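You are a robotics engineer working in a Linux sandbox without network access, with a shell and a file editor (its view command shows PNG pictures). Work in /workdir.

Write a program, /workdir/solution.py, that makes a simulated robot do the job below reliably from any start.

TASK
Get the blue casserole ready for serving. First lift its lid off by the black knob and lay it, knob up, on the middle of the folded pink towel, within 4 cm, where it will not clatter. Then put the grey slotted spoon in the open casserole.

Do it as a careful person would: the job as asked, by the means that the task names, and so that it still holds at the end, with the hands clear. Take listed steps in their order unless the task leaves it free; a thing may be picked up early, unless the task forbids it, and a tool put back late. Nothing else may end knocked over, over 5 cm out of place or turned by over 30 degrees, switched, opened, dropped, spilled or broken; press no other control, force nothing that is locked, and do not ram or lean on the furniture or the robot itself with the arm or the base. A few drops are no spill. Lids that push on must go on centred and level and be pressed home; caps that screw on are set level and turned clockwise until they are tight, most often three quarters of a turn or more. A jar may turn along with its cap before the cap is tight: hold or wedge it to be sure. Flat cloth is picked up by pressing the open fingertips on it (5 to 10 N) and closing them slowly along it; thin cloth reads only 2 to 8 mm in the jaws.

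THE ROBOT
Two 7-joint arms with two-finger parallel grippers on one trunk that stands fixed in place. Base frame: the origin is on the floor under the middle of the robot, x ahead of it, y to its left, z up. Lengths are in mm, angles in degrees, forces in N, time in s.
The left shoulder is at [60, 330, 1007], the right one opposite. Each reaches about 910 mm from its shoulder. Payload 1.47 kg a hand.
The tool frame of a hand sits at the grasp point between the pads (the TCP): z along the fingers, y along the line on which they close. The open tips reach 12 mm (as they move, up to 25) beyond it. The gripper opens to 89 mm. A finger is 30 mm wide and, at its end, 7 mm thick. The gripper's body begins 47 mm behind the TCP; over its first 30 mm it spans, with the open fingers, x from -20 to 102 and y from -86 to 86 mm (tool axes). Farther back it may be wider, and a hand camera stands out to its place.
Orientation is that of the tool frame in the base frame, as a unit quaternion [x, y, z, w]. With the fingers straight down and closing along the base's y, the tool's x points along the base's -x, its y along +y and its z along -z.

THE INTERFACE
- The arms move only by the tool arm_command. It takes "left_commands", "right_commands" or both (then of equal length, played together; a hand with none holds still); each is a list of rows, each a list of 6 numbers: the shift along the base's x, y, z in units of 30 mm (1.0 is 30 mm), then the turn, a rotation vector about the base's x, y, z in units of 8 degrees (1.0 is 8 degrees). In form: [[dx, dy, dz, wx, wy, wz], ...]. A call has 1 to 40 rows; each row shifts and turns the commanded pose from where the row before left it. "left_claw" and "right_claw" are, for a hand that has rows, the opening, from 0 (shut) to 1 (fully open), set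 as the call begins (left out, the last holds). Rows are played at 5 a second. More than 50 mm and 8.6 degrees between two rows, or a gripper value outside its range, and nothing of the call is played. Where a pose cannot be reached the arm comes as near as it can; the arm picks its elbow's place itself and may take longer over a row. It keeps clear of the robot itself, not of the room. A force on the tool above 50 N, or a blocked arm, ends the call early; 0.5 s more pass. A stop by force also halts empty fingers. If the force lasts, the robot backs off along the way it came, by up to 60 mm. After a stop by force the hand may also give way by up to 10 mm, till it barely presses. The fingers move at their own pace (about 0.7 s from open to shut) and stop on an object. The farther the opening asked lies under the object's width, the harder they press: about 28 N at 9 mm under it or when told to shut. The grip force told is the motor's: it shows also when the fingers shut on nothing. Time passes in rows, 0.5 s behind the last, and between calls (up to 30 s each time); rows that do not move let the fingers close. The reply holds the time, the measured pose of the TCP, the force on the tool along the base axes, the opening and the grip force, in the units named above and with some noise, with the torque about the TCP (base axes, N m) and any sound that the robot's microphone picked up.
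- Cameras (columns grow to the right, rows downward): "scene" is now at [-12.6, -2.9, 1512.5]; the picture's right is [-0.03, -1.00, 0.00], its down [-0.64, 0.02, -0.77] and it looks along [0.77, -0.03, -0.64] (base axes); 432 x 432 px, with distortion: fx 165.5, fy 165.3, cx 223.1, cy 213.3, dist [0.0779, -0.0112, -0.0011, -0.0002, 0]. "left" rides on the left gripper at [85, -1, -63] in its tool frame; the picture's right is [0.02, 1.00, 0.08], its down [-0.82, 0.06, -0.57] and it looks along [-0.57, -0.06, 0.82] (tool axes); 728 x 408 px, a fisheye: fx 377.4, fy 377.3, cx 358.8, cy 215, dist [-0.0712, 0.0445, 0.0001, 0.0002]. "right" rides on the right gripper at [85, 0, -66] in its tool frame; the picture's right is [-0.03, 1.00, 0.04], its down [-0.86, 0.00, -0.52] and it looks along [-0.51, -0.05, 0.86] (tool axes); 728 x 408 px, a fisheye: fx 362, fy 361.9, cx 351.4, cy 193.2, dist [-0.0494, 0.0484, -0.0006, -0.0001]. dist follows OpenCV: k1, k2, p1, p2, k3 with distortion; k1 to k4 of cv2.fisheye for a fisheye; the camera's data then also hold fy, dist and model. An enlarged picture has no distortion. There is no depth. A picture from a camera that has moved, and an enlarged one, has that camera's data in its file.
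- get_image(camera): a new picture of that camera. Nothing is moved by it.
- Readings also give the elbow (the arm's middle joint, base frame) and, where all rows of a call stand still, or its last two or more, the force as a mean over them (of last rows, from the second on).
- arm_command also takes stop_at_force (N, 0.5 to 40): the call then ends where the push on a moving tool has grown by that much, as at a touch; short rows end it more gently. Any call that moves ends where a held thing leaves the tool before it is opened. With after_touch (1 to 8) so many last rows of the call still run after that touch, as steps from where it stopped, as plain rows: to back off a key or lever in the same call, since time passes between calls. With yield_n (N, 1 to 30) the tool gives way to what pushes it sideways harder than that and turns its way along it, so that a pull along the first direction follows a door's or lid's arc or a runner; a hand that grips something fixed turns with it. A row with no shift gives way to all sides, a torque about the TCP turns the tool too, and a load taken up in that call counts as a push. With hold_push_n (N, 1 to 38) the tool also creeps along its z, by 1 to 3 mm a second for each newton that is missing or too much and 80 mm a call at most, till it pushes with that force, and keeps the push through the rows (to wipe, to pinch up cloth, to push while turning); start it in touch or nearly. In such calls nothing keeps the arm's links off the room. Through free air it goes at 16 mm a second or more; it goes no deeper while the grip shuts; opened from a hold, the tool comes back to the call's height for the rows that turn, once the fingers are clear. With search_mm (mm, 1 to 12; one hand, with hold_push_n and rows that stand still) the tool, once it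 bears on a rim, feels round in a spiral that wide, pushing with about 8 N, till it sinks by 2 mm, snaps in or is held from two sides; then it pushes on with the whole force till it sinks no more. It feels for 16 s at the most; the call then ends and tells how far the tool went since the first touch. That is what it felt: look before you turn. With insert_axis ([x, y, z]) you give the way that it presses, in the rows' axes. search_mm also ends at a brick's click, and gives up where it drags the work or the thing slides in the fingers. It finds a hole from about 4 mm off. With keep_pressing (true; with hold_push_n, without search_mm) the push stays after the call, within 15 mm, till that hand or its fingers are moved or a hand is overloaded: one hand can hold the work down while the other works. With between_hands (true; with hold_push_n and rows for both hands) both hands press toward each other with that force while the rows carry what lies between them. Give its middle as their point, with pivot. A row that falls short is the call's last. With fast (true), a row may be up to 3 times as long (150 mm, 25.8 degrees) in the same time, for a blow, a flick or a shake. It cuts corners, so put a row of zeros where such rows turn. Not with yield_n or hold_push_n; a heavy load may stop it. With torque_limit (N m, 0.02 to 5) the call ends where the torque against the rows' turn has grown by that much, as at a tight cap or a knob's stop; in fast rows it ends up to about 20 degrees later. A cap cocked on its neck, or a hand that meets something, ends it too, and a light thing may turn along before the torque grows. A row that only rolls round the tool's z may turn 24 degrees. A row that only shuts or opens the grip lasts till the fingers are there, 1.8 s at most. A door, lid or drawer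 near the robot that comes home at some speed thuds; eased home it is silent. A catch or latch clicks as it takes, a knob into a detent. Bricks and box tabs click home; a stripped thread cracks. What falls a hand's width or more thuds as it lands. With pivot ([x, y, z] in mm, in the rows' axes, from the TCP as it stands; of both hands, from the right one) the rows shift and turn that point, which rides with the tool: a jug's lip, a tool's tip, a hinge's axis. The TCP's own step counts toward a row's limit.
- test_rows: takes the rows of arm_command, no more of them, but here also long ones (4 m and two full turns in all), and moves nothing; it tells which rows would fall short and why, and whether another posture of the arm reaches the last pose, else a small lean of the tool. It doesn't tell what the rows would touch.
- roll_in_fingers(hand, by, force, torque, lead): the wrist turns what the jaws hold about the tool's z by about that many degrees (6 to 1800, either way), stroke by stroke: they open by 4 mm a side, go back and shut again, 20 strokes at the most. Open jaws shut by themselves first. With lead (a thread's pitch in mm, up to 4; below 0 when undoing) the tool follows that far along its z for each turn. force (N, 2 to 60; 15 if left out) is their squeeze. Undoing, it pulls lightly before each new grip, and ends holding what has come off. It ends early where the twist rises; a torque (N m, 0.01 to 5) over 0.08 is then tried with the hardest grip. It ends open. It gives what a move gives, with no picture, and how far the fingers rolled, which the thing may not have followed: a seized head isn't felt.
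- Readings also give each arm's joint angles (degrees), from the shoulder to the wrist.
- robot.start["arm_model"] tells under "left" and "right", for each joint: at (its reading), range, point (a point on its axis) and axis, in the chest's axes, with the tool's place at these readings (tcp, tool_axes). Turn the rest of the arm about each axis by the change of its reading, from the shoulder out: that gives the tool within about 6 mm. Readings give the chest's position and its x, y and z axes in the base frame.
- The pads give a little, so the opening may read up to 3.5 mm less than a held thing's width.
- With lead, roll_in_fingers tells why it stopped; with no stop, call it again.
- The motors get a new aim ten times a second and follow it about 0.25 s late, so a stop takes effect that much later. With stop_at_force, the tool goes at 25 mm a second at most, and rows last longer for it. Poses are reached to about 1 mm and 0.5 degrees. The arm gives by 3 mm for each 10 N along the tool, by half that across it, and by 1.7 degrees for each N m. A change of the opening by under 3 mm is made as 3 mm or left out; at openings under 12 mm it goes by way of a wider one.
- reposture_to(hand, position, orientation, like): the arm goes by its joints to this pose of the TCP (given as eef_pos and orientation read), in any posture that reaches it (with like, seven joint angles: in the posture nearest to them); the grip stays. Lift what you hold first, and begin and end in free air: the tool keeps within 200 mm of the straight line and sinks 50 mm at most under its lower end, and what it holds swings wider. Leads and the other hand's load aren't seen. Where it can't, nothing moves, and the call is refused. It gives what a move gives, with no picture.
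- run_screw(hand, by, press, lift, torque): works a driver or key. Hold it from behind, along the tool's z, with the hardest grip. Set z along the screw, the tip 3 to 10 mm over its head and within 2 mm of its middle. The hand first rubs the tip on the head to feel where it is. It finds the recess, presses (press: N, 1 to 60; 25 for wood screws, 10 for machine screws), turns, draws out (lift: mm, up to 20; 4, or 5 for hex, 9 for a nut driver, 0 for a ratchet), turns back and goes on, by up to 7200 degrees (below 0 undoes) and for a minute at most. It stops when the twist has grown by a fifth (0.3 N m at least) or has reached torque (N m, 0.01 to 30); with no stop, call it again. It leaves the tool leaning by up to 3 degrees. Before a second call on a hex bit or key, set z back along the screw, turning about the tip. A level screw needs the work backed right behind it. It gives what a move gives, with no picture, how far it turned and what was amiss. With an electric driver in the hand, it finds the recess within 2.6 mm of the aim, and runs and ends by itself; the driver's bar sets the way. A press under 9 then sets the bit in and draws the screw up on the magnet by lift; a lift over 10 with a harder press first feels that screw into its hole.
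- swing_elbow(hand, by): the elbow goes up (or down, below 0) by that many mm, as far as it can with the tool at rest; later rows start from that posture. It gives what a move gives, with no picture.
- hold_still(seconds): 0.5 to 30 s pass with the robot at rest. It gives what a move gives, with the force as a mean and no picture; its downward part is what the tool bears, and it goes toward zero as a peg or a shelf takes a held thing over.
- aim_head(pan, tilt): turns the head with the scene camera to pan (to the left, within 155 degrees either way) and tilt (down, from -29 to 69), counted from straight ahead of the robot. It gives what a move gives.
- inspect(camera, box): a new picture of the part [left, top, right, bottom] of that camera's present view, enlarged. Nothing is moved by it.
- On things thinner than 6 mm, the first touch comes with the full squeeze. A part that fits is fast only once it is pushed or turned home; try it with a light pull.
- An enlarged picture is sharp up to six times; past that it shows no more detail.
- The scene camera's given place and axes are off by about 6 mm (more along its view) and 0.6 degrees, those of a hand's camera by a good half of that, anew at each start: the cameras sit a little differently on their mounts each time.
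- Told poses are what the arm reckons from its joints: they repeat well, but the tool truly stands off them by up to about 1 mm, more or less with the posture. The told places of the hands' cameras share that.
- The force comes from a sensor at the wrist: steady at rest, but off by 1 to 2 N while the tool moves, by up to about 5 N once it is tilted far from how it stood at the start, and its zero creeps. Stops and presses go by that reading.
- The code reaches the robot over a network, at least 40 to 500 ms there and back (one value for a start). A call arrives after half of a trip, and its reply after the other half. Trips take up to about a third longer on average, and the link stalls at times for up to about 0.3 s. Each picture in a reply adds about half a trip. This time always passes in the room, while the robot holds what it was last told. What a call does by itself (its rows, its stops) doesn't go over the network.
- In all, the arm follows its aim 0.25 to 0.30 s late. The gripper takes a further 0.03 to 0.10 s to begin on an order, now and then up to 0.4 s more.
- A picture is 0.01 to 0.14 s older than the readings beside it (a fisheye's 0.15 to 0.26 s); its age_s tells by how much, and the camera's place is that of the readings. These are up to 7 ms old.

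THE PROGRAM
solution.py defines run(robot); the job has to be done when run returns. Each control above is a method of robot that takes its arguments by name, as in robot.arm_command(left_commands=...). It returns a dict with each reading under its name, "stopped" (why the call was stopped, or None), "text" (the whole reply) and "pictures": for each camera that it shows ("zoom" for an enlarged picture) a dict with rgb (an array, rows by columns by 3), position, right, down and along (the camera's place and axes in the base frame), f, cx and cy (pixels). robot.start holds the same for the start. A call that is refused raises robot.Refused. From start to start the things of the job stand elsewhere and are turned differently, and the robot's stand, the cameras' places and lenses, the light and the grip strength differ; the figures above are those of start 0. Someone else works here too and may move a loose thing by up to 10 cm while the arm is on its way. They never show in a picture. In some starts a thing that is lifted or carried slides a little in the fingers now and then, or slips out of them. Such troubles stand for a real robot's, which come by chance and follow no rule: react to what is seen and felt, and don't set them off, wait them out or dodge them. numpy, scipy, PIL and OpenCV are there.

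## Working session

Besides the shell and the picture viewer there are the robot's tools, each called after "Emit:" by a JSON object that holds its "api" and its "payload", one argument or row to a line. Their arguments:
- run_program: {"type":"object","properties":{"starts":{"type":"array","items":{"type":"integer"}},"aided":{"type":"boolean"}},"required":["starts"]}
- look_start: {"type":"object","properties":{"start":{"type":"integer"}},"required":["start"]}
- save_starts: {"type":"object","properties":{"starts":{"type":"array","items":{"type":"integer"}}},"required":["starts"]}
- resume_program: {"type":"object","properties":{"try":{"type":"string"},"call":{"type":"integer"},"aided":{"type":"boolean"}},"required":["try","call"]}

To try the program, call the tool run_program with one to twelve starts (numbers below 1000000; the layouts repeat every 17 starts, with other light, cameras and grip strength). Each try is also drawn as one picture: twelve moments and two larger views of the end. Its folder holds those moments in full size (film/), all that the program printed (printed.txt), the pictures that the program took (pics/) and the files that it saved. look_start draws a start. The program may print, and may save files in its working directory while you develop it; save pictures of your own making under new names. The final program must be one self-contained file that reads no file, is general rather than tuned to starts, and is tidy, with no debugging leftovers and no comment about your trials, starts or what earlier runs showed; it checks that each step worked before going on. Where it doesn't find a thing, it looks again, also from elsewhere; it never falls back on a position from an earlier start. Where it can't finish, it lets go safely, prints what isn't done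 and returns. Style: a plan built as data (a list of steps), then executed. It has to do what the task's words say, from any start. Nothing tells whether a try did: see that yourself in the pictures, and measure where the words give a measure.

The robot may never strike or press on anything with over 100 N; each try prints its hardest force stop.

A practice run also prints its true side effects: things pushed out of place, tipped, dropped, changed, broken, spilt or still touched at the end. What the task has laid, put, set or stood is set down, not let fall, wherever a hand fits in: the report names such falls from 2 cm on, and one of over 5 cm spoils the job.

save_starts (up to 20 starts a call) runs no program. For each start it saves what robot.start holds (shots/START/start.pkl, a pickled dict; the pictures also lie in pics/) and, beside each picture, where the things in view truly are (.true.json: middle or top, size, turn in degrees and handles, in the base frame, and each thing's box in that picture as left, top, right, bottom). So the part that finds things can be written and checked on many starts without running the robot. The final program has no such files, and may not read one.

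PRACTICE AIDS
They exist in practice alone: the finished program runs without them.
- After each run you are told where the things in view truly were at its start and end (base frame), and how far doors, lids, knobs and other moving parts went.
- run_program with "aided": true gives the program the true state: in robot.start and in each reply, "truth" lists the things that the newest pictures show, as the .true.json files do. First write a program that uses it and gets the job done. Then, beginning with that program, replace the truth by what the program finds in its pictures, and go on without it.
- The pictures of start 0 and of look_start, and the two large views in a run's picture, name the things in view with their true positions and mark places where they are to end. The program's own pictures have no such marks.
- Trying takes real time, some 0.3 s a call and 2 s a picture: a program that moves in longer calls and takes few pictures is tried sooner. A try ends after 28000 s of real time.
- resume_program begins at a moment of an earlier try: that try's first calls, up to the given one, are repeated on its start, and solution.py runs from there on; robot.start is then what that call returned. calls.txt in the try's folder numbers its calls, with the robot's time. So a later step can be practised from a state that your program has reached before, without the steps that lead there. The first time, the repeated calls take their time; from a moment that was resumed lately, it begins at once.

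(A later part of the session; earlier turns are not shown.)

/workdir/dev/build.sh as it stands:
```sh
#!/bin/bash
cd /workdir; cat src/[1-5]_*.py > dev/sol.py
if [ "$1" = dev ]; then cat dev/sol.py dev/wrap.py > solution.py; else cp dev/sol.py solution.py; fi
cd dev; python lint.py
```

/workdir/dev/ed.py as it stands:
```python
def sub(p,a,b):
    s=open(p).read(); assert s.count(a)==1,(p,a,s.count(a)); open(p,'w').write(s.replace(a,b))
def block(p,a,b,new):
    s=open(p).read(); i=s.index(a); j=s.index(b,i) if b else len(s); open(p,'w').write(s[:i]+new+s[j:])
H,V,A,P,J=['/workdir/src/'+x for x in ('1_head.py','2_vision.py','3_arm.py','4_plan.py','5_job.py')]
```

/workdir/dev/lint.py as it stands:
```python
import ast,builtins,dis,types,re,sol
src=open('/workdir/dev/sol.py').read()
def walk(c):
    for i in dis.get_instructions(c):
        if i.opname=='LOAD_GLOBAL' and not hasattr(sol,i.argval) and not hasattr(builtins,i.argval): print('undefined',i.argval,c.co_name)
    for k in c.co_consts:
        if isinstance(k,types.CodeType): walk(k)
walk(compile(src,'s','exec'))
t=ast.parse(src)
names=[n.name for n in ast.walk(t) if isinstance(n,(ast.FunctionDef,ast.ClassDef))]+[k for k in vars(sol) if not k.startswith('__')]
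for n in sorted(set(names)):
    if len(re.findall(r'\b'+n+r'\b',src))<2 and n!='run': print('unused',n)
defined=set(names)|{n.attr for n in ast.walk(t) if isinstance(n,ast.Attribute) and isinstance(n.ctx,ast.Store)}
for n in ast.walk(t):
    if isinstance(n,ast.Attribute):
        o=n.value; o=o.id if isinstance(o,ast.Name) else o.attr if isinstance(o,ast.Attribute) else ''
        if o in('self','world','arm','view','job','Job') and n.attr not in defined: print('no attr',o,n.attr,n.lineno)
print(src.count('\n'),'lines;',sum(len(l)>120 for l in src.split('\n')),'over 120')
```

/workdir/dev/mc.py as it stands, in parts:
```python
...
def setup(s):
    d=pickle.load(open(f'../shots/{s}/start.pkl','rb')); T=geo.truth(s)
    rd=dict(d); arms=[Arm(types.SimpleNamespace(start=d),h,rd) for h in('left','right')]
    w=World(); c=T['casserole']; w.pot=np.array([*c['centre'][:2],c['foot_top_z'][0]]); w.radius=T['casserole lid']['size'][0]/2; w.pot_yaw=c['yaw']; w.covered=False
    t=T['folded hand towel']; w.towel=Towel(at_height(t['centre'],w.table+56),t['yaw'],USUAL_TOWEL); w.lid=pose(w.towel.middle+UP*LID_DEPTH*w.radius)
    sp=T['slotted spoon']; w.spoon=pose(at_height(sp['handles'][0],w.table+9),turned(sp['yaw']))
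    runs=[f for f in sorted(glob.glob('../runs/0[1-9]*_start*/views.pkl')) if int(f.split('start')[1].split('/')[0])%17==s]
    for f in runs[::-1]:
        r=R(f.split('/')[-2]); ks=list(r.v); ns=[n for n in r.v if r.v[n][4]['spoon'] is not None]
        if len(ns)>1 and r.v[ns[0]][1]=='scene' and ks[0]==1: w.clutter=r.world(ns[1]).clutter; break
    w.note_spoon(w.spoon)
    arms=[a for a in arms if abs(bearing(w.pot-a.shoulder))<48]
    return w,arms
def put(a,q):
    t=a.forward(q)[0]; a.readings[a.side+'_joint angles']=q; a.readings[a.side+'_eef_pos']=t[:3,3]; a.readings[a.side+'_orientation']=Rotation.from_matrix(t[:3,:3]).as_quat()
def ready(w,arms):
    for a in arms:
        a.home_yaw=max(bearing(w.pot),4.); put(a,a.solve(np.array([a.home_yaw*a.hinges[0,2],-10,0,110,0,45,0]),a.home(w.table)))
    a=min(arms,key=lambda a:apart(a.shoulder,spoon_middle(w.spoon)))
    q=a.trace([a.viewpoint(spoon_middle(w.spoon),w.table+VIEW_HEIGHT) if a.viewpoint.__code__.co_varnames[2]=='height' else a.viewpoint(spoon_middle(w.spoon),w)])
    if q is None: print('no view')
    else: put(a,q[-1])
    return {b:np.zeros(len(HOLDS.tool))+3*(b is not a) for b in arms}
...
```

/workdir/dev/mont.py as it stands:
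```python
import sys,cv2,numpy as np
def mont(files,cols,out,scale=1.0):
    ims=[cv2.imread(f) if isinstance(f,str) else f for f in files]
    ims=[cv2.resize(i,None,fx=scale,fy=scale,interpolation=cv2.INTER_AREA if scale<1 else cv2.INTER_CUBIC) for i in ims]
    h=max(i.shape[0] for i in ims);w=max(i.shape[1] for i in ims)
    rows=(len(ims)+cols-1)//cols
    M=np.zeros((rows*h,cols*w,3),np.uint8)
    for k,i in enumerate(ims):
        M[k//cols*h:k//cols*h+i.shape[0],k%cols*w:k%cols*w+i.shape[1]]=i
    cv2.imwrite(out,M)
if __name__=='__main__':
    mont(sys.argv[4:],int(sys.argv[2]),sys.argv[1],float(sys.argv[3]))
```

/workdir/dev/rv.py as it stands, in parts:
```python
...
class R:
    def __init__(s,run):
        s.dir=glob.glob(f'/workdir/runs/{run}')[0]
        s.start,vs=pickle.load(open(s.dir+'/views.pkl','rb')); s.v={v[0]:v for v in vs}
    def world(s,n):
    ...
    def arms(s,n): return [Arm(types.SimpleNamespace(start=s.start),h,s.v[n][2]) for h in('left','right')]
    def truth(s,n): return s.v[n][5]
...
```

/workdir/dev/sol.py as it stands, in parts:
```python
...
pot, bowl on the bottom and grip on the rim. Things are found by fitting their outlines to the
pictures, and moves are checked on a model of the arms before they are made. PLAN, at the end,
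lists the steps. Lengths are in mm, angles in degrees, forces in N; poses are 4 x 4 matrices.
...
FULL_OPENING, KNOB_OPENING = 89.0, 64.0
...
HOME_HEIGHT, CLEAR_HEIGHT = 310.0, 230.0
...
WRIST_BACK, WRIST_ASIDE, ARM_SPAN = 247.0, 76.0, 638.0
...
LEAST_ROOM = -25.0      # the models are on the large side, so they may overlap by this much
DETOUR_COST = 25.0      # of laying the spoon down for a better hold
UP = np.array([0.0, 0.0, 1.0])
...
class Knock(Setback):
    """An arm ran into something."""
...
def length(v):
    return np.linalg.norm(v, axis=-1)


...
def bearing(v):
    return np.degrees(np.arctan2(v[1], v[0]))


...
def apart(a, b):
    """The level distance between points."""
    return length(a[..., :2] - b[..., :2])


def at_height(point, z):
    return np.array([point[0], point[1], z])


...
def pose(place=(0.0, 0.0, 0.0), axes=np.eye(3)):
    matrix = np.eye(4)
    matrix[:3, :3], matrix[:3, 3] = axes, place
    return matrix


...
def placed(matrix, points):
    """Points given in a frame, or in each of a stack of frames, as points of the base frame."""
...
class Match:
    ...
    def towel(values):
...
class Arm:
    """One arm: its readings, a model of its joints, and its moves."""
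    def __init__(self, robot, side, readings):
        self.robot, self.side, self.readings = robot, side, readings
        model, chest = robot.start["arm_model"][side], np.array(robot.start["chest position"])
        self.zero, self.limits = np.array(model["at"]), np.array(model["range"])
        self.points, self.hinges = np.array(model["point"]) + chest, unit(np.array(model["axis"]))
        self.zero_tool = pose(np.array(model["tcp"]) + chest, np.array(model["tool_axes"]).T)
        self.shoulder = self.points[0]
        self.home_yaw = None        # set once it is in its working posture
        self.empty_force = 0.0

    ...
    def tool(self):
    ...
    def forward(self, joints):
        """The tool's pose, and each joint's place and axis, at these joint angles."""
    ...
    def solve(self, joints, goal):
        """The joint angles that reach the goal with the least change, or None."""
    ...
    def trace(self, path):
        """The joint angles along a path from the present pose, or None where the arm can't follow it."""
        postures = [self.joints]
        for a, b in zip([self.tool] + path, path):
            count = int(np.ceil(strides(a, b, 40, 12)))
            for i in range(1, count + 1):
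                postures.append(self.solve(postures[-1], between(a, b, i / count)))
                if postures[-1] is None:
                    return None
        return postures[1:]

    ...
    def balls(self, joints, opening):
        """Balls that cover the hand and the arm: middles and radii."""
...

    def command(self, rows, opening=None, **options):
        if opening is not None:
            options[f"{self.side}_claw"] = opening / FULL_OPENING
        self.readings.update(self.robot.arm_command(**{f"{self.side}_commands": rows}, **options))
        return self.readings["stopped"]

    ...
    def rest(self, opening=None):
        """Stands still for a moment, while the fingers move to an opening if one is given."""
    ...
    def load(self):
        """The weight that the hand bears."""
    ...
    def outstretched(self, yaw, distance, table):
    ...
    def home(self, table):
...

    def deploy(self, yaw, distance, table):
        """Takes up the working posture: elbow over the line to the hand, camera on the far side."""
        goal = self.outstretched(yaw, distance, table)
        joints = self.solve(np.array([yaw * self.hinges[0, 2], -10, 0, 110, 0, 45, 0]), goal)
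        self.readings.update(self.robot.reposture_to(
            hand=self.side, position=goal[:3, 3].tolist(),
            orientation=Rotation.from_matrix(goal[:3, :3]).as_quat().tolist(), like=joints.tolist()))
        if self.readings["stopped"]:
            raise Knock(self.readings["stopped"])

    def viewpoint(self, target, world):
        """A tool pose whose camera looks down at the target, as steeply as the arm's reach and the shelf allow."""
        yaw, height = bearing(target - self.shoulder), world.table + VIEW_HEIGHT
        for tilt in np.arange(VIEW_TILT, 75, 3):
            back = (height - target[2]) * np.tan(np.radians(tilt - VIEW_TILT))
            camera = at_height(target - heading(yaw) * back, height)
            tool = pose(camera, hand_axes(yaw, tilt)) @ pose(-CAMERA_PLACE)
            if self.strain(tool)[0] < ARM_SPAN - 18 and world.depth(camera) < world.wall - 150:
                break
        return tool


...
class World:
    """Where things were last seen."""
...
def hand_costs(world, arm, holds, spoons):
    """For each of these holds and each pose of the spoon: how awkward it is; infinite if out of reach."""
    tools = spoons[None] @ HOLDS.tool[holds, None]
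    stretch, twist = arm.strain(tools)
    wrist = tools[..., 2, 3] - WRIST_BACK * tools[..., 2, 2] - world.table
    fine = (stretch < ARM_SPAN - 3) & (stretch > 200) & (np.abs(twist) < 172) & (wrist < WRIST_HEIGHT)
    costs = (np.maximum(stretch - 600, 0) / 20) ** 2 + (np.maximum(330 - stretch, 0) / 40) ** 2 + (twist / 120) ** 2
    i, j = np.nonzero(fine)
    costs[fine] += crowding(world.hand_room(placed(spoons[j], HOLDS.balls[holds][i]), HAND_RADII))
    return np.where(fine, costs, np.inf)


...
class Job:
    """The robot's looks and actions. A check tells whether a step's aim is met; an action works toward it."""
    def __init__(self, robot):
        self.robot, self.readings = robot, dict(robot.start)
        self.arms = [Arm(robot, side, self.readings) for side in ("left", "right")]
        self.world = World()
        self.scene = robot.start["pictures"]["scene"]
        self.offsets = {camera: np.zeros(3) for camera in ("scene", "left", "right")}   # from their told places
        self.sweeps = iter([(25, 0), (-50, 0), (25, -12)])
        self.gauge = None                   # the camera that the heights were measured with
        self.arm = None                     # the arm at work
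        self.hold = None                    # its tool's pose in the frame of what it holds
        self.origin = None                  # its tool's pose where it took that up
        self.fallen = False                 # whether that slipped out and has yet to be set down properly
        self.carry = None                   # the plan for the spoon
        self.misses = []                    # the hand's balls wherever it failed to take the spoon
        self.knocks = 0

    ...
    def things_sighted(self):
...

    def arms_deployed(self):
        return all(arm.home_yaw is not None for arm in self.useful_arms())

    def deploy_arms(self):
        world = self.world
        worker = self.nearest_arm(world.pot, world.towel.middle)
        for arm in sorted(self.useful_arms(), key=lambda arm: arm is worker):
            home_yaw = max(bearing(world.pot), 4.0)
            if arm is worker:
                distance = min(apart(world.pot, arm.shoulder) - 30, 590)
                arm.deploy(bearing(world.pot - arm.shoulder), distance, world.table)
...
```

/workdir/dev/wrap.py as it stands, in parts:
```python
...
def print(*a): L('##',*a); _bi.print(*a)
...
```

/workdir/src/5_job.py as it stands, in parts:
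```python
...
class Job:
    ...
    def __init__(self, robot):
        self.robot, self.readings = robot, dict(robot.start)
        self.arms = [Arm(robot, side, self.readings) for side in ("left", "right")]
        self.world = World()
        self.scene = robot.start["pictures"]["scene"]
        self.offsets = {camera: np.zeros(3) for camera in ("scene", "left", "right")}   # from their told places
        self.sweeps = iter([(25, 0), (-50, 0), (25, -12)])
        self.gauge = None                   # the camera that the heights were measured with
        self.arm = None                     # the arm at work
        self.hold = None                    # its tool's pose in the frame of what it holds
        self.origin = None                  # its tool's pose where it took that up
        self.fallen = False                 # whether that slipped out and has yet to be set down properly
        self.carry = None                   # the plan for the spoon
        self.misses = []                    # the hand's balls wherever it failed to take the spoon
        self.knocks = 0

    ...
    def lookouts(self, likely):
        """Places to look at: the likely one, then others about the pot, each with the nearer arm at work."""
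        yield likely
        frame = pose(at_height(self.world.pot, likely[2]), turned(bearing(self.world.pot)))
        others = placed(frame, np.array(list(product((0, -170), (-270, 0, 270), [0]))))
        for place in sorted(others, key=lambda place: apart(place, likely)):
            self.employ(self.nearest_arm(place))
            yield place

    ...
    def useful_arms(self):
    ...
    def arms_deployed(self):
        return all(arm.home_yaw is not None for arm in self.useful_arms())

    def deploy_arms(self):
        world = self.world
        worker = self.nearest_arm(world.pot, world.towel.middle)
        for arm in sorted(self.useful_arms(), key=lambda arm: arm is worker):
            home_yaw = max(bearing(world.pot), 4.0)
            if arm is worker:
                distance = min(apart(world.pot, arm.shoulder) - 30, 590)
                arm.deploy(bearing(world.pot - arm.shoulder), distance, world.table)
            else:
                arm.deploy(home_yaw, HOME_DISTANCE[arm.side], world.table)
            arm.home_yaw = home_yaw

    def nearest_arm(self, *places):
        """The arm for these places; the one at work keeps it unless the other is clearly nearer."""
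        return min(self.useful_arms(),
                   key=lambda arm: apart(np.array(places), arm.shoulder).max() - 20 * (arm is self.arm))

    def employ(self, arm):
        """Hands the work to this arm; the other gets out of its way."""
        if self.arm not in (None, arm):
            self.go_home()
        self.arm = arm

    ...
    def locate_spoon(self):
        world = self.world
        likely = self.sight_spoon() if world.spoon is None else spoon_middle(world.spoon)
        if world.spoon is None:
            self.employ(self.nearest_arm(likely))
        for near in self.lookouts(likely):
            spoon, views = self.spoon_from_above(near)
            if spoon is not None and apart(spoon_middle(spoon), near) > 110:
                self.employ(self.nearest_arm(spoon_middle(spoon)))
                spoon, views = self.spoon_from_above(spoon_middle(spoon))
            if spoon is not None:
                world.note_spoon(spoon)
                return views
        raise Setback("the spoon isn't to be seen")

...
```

```bash
cd /workdir && cat > /tmp/e2.py <<'EOF'
import sys; sys.path.insert(0,'/workdir/dev')
from ed import *
sub(H,'''DETOUR_COST = 25.0 ''','''ARM_GAP = 20.0          # kept between the two arms
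DETOUR_COST = 25.0 ''')
sub(A,'''        self.home_yaw = None        # set once it is in its working posture
''','''        self.home_yaw, self.deployed = 0.0, False
        self.parked = self.balls(self.joints, FULL_OPENING)     # where it rests while the other arm works
        self.other = None
''')
sub(A,'''        """The joint angles along a path from the present pose, or None where the arm can't follow it."""
        postures = [self.joints]
''','''        """The joint angles along a path from the present pose; None if it is out of reach or meets the other arm."""
        postures = [self.joints]
        least = min(self.gap_to_other(*self.balls(self.joints, FULL_OPENING)) - 3, ARM_GAP)
''')
sub(A,'''                if postures[-1] is None:
                    return None
''','''                if postures[-1] is None or self.gap_to_other(*self.balls(postures[-1], FULL_OPENING)) < least:
                    return None
''')
sub(A,'''    def command(self, rows''','''    def gap_to_other(self, middles, radii):
        """The least free distance from a set of balls to the other arm at rest."""
        gaps = [length(middles - middle) - radii - radius for middle, radius in zip(*self.other.parked)]
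        return np.min(gaps, axis=(0, -1))

    def command(self, rows''')
block(A,'''    def deploy(self''','''    def viewpoint(''','''    def posture(self, tool):
        """The working posture for a tool pose: elbow over the line to the hand, camera on the far side."""
        yaw = bearing(tool[:3, 3] - self.shoulder)
        return self.solve(np.array([yaw * self.hinges[0, 2], -10, 0, 110, 0, 45, 0]), tool)

    def choose_home(self, world):
        self.home_yaw = max(bearing(world.pot), 4.0)
        self.parked = self.balls(self.posture(self.home(world.table)), FULL_OPENING)

    def deploy(self, goal):
        """Goes by the joints to a pose, in the working posture."""
        self.readings.update(self.robot.reposture_to(
            hand=self.side, position=goal[:3, 3].tolist(),
            orientation=Rotation.from_matrix(goal[:3, :3]).as_quat().tolist(), like=self.posture(goal).tolist()))
        if self.readings["stopped"]:
            raise Knock(self.readings["stopped"])
        self.deployed = True

''')
sub(P,'''    costs = (np.maximum(stretch - 600''','''    fine[fine] = arm.gap_to_other(placed(tools[fine], np.outer([-55, -WRIST_BACK], UP)), np.array([87, 50])) > ARM_GAP
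    costs = (np.maximum(stretch - 600''')
sub(J,'''        self.world = World()
''','''        self.arms[1].other, self.arms[0].other = self.arms
        self.world = World()
''')
sub(J,'''arm.home_yaw is not None for arm''','''arm.deployed for arm''')
block(J,'''    def deploy_arms(self''','''    def employ(''','''    def deploy_arms(self):
        """Sends the arm that is to take the lid toward the casserole, and the other one home before it."""
        world = self.world
        for arm in self.useful_arms():
            arm.choose_home(world)
        worker = self.best_arm(world.pot, world.towel.middle)
        if worker.other in self.useful_arms():
            worker.other.deploy(worker.other.home(world.table))
        distance = min(apart(world.pot, worker.shoulder) - 30, 590)
        worker.deploy(worker.outstretched(bearing(world.pot - worker.shoulder), distance, world.table))
        self.arm = worker

    def best_arm(self, *places):
        """The arm that is near these places and has room over them; the one at work is preferred."""
        over = np.array([at_height(place, self.world.table + HOME_HEIGHT + 45) for place in places])

        def cost(arm):
            return apart(over, arm.shoulder).max() - 3 * min(arm.gap_to_other(over, 160), 0) - 60 * (arm is self.arm)
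        return min(self.useful_arms(), key=cost)

''')
s=open(J).read().replace('nearest_arm','best_arm'); open(J,'w').write(s)
sub(J,'''        """Places to look at: the likely one, then others about the pot, each with the nearer arm at work."""''','''        """Places to look at: the likely one, then others about the pot, each with the best arm at work."""''')
sub(J,'''        if world.spoon is None:
            self.employ(self.best_arm(likely))
''','''        self.employ(self.best_arm(likely))
''')
sub('/workdir/dev/mc.py',"""for h in('left','right')]
""","""for h in('left','right')]; arms[1].other,arms[0].other=arms
""")
sub('/workdir/dev/mc.py',"a.home_yaw=max(bearing(w.pot),4.); put(a,a.solve(np.array([a.home_yaw*a.hinges[0,2],-10,0,110,0,45,0]),a.home(w.table)))","a.choose_home(w); put(a,a.posture(a.home(w.table)))")
EOF
python /tmp/e2.py; dev/build.sh dev; grep -n "useful_arms" src/5_job.py; cd dev; time python mc.py 0
```

```text
1615 lines; 0 over 120
104:    def useful_arms(self):
108:        return all(arm.deployed for arm in self.useful_arms())
113:        for arm in self.useful_arms():
116:        if worker.other in self.useful_arms():
128:        return min(self.useful_arms(), key=cost)
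304:        for view in [self.look(arm.side) for arm in self.useful_arms()] + [self.glance(world.pot, 520)]:
347:        self.carry = plan_carry(self.world, {arm: doubts + 3 * (arm is not self.arm) for arm in self.useful_arms()})
0 l along   39 tilt -15 lean  -0 flip 1 yaw -164-> 150 slope 32 room  29 cost 1  0.5s
1 l along   41 tilt  15 lean   0 flip 0 yaw   18->   0 slope  0 room  28 cost 0  0.8s
2 l along   84 tilt -22 lean  -0 flip 1 yaw  172-> 140 slope 32 room  22 cost 6  0.2s
3 l along   41 tilt  15 lean   0 flip 0 yaw  -19-> -20 slope  0 room  28 cost 0  0.4s
4 l along   39 tilt  30 lean   0 flip 0 yaw    2-> -20 slope  0 room  27 cost 3  0.3s
5 l along   41 tilt -30 lean  -0 flip 1 yaw  152->-144 slope  0 room  31 cost 33 RELAY [735.5 100. ] 3.2s
6 l along   33 tilt  45 lean   0 flip 0 yaw    6-> -20 slope  0 room  26 cost 7  0.1s
7 l along   84 tilt -22 lean  -0 flip 1 yaw  154-> 120 slope 32 room  22 cost 4  0.2s
8 l along  114 tilt -15 lean -12 flip 1 yaw -172-> 130 slope 32 room  19 cost 14  0.1s
9 l along  -11 tilt  30 lean   0 flip 0 yaw  -22-> -30 slope  0 room  27 cost 7  0.3s
10 l along   39 tilt -15 lean  -0 flip 1 yaw -163-> 180 slope 32 room  29 cost 1  0.4s
11 l along   41 tilt  22 lean   0 flip 0 yaw   -5-> -10 slope  0 room  28 cost 1  0.2s
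12 l along  -14 tilt  38 lean   0 flip 0 yaw    5-> -10 slope  0 room  18 cost 9  0.2s
13 l along  -14 tilt  38 lean   0 flip 0 yaw  -20-> -20 slope  0 room  15 cost 13  0.2s
14 l along   39 tilt -15 lean   0 flip 0 yaw   72->  50 slope  0 room  29 cost 0  1.1s
15 l along   39 tilt  30 lean   0 flip 0 yaw   19-> -20 slope  0 room  27 cost 3  0.2s
16 l along   41 tilt   7 lean  -0 flip 1 yaw -128-> -70 slope 16 room  14 cost 7  1.0s
real	0m9.749s
user	0m9.494s
sys	0m0.442s
```

```bash
cd /workdir && cat > /tmp/e3.py <<'EOF'
import sys; sys.path.insert(0,'/workdir/dev')
from ed import *
sub(A,'''        self.home_yaw, self.deployed = 0.0, False
''','''        self.home_yaw = 0.0
''')
sub(A,'''        self.deployed = True
''','')
block(J,'''    def useful_arms(self''','''        worker = self.best_arm(world.pot''','''    def arms_deployed(self):
        return self.arm is not None

    def deploy_arms(self):
        """Sends the arm that is to take the lid toward the casserole, and the other one home before it."""
        world = self.world
        self.team = [arm for arm in self.arms if abs(bearing(world.pot - arm.shoulder)) < 48] or self.arms
        for arm in self.team:
            arm.choose_home(world)
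''')
s=open(J).read().replace('self.useful_arms()','self.team'); open(J,'w').write(s)
sub(J,'''        self.arm = None                     # the arm at work
''','''        self.team = []                      # the arms that face the casserole
        self.arm = None                     # the arm at work
''')
EOF
python /tmp/e3.py; dev/build.sh dev; cd dev; cat > t20.py <<'EOF'
from rv import *
import re
for f in sorted(glob.glob('../runs/01[5-8]*/views.pkl'))+glob.glob('../runs/020*/views.pkl'):
    st,_=pickle.load(open(f,'rb'))
    rd=dict(st); arms=[Arm(types.SimpleNamespace(start=st),h,rd) for h in('left','right')]; arms[1].other,arms[0].other=arms
    best=(1e9,)
    for l in open(f.replace('views.pkl','log.txt')):
        m=re.match(r'\s+(\d+) t\S+ ([lr]) n.* q \(([^)]*)\)',l)
        if m:
            a=arms[m[2]=='r']; q=np.array(eval(m[3]),float); a.parked=a.balls(q,89.)
            best=min(best,(a.gap_to_other(*a.parked),m[1],m[2],a.forward(q)[0][:3,3].round().tolist()))
    print(f.split('/')[2],best)
EOF
python t20.py
```

```text
1613 lines; 0 over 120
015_start170 (np.float64(98.33894318457178), '66', 'l', [616.0, -50.0, 1164.0])
015_start171 (np.float64(158.21012834691106), '65', 'l', [532.0, 32.0, 1084.0])
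015_start172 (np.float64(-4.375766112012734), '22', 'l', [615.0, -193.0, 1139.0])
015_start173 (np.float64(160.6386822010493), '8', 'r', [586.0, 66.0, 1165.0])
015_start174 (np.float64(172.88517032484856), '172', 'l', [589.0, 29.0, 1181.0])
015_start176 (np.float64(119.82214215014116), '66', 'l', [643.0, -31.0, 1168.0])
015_start179 (np.float64(117.92134354686982), '67', 'l', [702.0, -52.0, 1172.0])
015_start180 (np.float64(167.47261798540265), '8', 'r', [557.0, 43.0, 1173.0])
015_start181 (np.float64(136.81949894163176), '8', 'r', [620.0, 147.0, 1184.0])
015_start183 (np.float64(144.45354653588205), '79', 'l', [643.0, 0.0, 1180.0])
015_start185 (np.float64(143.78138567359403), '68', 'l', [546.0, 24.0, 1123.0])
015_start186 (np.float64(153.6786069632184), '71', 'l', [657.0, 275.0, 1176.0])
016_start170 (np.float64(93.97239839774477), '105', 'l', [633.0, -50.0, 1174.0])
016_start171 (np.float64(173.18575683465318), '108', 'l', [593.0, 36.0, 1075.0])
016_start172 (np.float64(191.52269146629868), '64', 'l', [760.0, 14.0, 1169.0])
016_start173 (np.float64(110.4610805069351), '117', 'r', [614.0, 130.0, 1168.0])
016_start176 (np.float64(122.35410709500752), '91', 'l', [616.0, -14.0, 1173.0])
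016_start179 (np.float64(154.78123323392722), '106', 'l', [614.0, 6.0, 1160.0])
017_start170 (np.float64(95.27420615075755), '61', 'l', [626.0, -55.0, 1164.0])
017_start171 (np.float64(125.9471394418884), '116', 'l', [535.0, -46.0, 1163.0])
017_start172 (np.float64(191.527120220071), '91', 'l', [757.0, 10.0, 1160.0])
017_start176 (np.float64(122.38500012973455), '84', 'l', [650.0, -21.0, 1180.0])
017_start179 (np.float64(112.32163265127414), '107', 'l', [701.0, -54.0, 1164.0])
018_start170 (np.float64(101.55240160313559), '63', 'l', [633.0, -45.0, 1158.0])
018_start171 (np.float64(139.90795712218193), '108', 'l', [515.0, -34.0, 1156.0])
018_start172 (np.float64(185.75527782184972), '8', 'r', [705.0, 73.0, 1156.0])
018_start176 (np.float64(127.87453660010019), '84', 'l', [646.0, -22.0, 1175.0])
020_start2008 (np.float64(-19.04623018301816), '34', 'l', [627.0, -178.0, 1154.0])
```

```bash
cd /workdir/dev && ls ../shots | wc -l && cat > t21.py <<'EOF'
from rv import *
from mc import put
class Fake:
    Refused=ValueError
    def __init__(s,d): s.start=d; s.calls=[]
    def get_image(s,camera): return {'pictures':s.start['pictures']}
    def reposture_to(s,**k): s.calls.append(k); return {'stopped':None}
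out={}
for s in sorted(map(int,sys.argv[1:] or os.listdir('../shots'))):
    d=pickle.load(open(f'../shots/{s}/start.pkl','rb')); T=geo.truth(s)
    j=Job(Fake(d))
    if not j.things_sighted(): print(s,'NOT SIGHTED'); continue
    j.deploy_arms(); w=j.world
    for k in j.robot.calls: put(j.arms[k['hand']=='right'],np.array(k['like']))
    a=j.arm; ok=a.trace([a.viewpoint(w.knob,w)@pose([0,y,0]) for y in(40,-40)]+[a.viewpoint(w.towel.middle,w)]) is not None
    e=w.pot-[*T['casserole']['centre'][:2],T['casserole']['foot_top_z'][0]] if 'casserole' in T else np.zeros(3)
    out.setdefault(s%17,[]).append('%s%d%s(%.0f,%.0f)'%(a.side[0],len(j.team),'' if ok else '!',length(e[:2]),e[2]))
for k in sorted(out): print(k,*out[k])
EOF
sed -i '1a import os' t21.py; time python t21.py
```

```text
33
0 r2(8,7) r2(4,0) r2(2,3) r2(4,7)
1 r2(8,17) r2(3,4) r2(5,4)
2 r2(7,-6) r2(5,-7) r2(2,3)
3 r2(9,2) r2(9,-15)
4 r2(2,1)
5 r2(7,4) r2(8,5)
6 r2(7,2)
7 r2(15,-13)
8 r2(11,-11) r2(12,16)
9 r2(7,10)
10 r2(5,10)
11 r2(4,4)
12 r2(12,-10) r2(11,10)
13 r2(15,-14)
14 l1(13,-11) l1(8,8) l1(11,7)
15 r2(27,-23) r2(10,5)
16 l1(15,-13) l1(4,1) l1(7,5)
real	0m10.680s
user	0m10.628s
sys	0m0.316s
```

Emit:
{"api": "save_starts", "payload": {
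  "starts": [700000,700001,700002,700003,700004,700005,700006,700007,700008,700009,700010,700011,700012,700013,700014,700015,700016,700017,700018,700019]
}}

```text
shots/700000: start.pkl, pics/000_scene.true.json, pics/000_right.true.json, pics/000_left.true.json
shots/700001: start.pkl, pics/000_scene.true.json, pics/000_right.true.json, pics/000_left.true.json
shots/700002: start.pkl, pics/000_scene.true.json, pics/000_right.true.json, pics/000_left.true.json
shots/700003: start.pkl, pics/000_scene.true.json, pics/000_right.true.json, pics/000_left.true.json
shots/700004: start.pkl, pics/000_scene.true.json, pics/000_right.true.json, pics/000_left.true.json
shots/700005: start.pkl, pics/000_scene.true.json, pics/000_right.true.json, pics/000_left.true.json
shots/700006: start.pkl, pics/000_scene.true.json, pics/000_right.true.json, pics/000_left.true.json
shots/700007: start.pkl, pics/000_scene.true.json, pics/000_right.true.json, pics/000_left.true.json
shots/700008: start.pkl, pics/000_scene.true.json, pics/000_right.true.json, pics/000_left.true.json
shots/700009: start.pkl, pics/000_scene.true.json, pics/000_right.true.json, pics/000_left.true.json
shots/700010: start.pkl, pics/000_scene.true.json, pics/000_right.true.json, pics/000_left.true.json
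shots/700011: start.pkl, pics/000_scene.true.json, pics/000_right.true.json, pics/000_left.true.json
shots/700012: start.pkl, pics/000_scene.true.json, pics/000_right.true.json, pics/000_left.true.json
shots/700013: start.pkl, pics/000_scene.true.json, pics/000_right.true.json, pics/000_left.true.json
shots/700014: start.pkl, pics/000_scene.true.json, pics/000_right.true.json, pics/000_left.true.json
shots/700015: start.pkl, pics/000_scene.true.json, pics/000_right.true.json, pics/000_left.true.json
shots/700016: start.pkl, pics/000_scene.true.json, pics/000_right.true.json, pics/000_left.true.json
shots/700017: start.pkl, pics/000_scene.true.json, pics/000_right.true.json, pics/000_left.true.json
shots/700018: start.pkl, pics/000_scene.true.json, pics/000_right.true.json, pics/000_left.true.json
shots/700019: start.pkl, pics/000_scene.true.json, pics/000_right.true.json, pics/000_left.true.json
```

Emit:
{"api": "save_starts", "payload": {
  "starts": [700020,700021,700022,700023,700024,700025,700026,700027,700028,700029,700030,700031,700032,700033,700034,700035,700036,700037,700038,700039]
}}

```text
shots/700020: start.pkl, pics/000_scene.true.json, pics/000_right.true.json, pics/000_left.true.json
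shots/700021: start.pkl, pics/000_scene.true.json, pics/000_right.true.json, pics/000_left.true.json
shots/700022: start.pkl, pics/000_scene.true.json, pics/000_right.true.json, pics/000_left.true.json
shots/700023: start.pkl, pics/000_scene.true.json, pics/000_right.true.json, pics/000_left.true.json
shots/700024: start.pkl, pics/000_scene.true.json, pics/000_right.true.json, pics/000_left.true.json
shots/700025: start.pkl, pics/000_scene.true.json, pics/000_right.true.json, pics/000_left.true.json
shots/700026: start.pkl, pics/000_scene.true.json, pics/000_right.true.json, pics/000_left.true.json
shots/700027: start.pkl, pics/000_scene.true.json, pics/000_right.true.json, pics/000_left.true.json
shots/700028: start.pkl, pics/000_scene.true.json, pics/000_right.true.json, pics/000_left.true.json
shots/700029: start.pkl, pics/000_scene.true.json, pics/000_right.true.json, pics/000_left.true.json
shots/700030: start.pkl, pics/000_scene.true.json, pics/000_right.true.json, pics/000_left.true.json
shots/700031: start.pkl, pics/000_scene.true.json, pics/000_right.true.json, pics/000_left.true.json
shots/700032: start.pkl, pics/000_scene.true.json, pics/000_right.true.json, pics/000_left.true.json
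shots/700033: start.pkl, pics/000_scene.true.json, pics/000_right.true.json, pics/000_left.true.json
shots/700034: start.pkl, pics/000_scene.true.json, pics/000_right.true.json, pics/000_left.true.json
shots/700035: start.pkl, pics/000_scene.true.json, pics/000_right.true.json, pics/000_left.true.json
shots/700036: start.pkl, pics/000_scene.true.json, pics/000_right.true.json, pics/000_left.true.json
shots/700037: start.pkl, pics/000_scene.true.json, pics/000_right.true.json, pics/000_left.true.json
shots/700038: start.pkl, pics/000_scene.true.json, pics/000_right.true.json, pics/000_left.true.json
shots/700039: start.pkl, pics/000_scene.true.json, pics/000_right.true.json, pics/000_left.true.json
```

Emit:
{"api": "save_starts", "payload": {
  "starts": [700040,700041,700042,700043,700044,700045,700046,700047,700048,700049,700050,700051,700052,700053,700054,700055,700056,700057,700058,700059]
}}

```text
shots/700040: start.pkl, pics/000_scene.true.json, pics/000_right.true.json, pics/000_left.true.json
shots/700041: start.pkl, pics/000_scene.true.json, pics/000_right.true.json, pics/000_left.true.json
shots/700042: start.pkl, pics/000_scene.true.json, pics/000_right.true.json, pics/000_left.true.json
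shots/700043: start.pkl, pics/000_scene.true.json, pics/000_right.true.json, pics/000_left.true.json
shots/700044: start.pkl, pics/000_scene.true.json, pics/000_right.true.json, pics/000_left.true.json
shots/700045: start.pkl, pics/000_scene.true.json, pics/000_right.true.json, pics/000_left.true.json
shots/700046: start.pkl, pics/000_scene.true.json, pics/000_right.true.json, pics/000_left.true.json
shots/700047: start.pkl, pics/000_scene.true.json, pics/000_right.true.json, pics/000_left.true.json
shots/700048: start.pkl, pics/000_scene.true.json, pics/000_right.true.json, pics/000_left.true.json
shots/700049: start.pkl, pics/000_scene.true.json, pics/000_right.true.json, pics/000_left.true.json
shots/700050: start.pkl, pics/000_scene.true.json, pics/000_right.true.json, pics/000_left.true.json
shots/700051: start.pkl, pics/000_scene.true.json, pics/000_right.true.json, pics/000_left.true.json
shots/700052: start.pkl, pics/000_scene.true.json, pics/000_right.true.json, pics/000_left.true.json
shots/700053: start.pkl, pics/000_scene.true.json, pics/000_right.true.json, pics/000_left.true.json
shots/700054: start.pkl, pics/000_scene.true.json, pics/000_right.true.json, pics/000_left.true.json
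shots/700055: start.pkl, pics/000_scene.true.json, pics/000_right.true.json, pics/000_left.true.json
shots/700056: start.pkl, pics/000_scene.true.json, pics/000_right.true.json, pics/000_left.true.json
shots/700057: start.pkl, pics/000_scene.true.json, pics/000_right.true.json, pics/000_left.true.json
shots/700058: start.pkl, pics/000_scene.true.json, pics/000_right.true.json, pics/000_left.true.json
shots/700059: start.pkl, pics/000_scene.true.json, pics/000_right.true.json, pics/000_left.true.json
```

```bash
cd /workdir/dev && time python t21.py $(seq 700000 700059)
```

```text
0 r2(3,12) r2(6,8) r2(3,8)
1 r2(6,6) r2(4,7) r2(2,0)
2 r2(3,-6) r2(19,-14) r2(8,-12)
3 r2(3,-3) r2(8,-10) r2(6,11)
4 r2(8,-5) r2(4,2) r2(3,0)
5 r2(9,-9) r2(12,10) r2(3,-3)
6 r2(1,-6) r2(16,-17) r2(8,-8)
7 r2(9,4) r2(25,-20) r2(13,-7)
8 r2(9,11) r2(5,1) r2(10,-12) r2(10,-7)
9 r2(3,7) r2(7,2) r2(15,11) r2(8,-9)
10 r2(5,10) r2(5,2) r2(3,8) r2(5,11)
11 r2(5,-1) r2(2,0) r2(8,4) r2(1,-1)
12 r2(13,17) r2(11,-8) r2(9,16) r2(3,-1)
13 r2(19,-21) r2(15,-13) r2(6,-4) r2(29,-29)
14 l1(3,2) l1(5,-9) l1(2,4) l1(3,6)
15 r2(18,-18) r2(3,-8) r2(8,6) r2(15,-15)
16 l1(2,3) l1(1,-4) l1(10,18) l1(3,8)
real	0m21.105s
user	0m20.601s
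sys	0m0.487s
```

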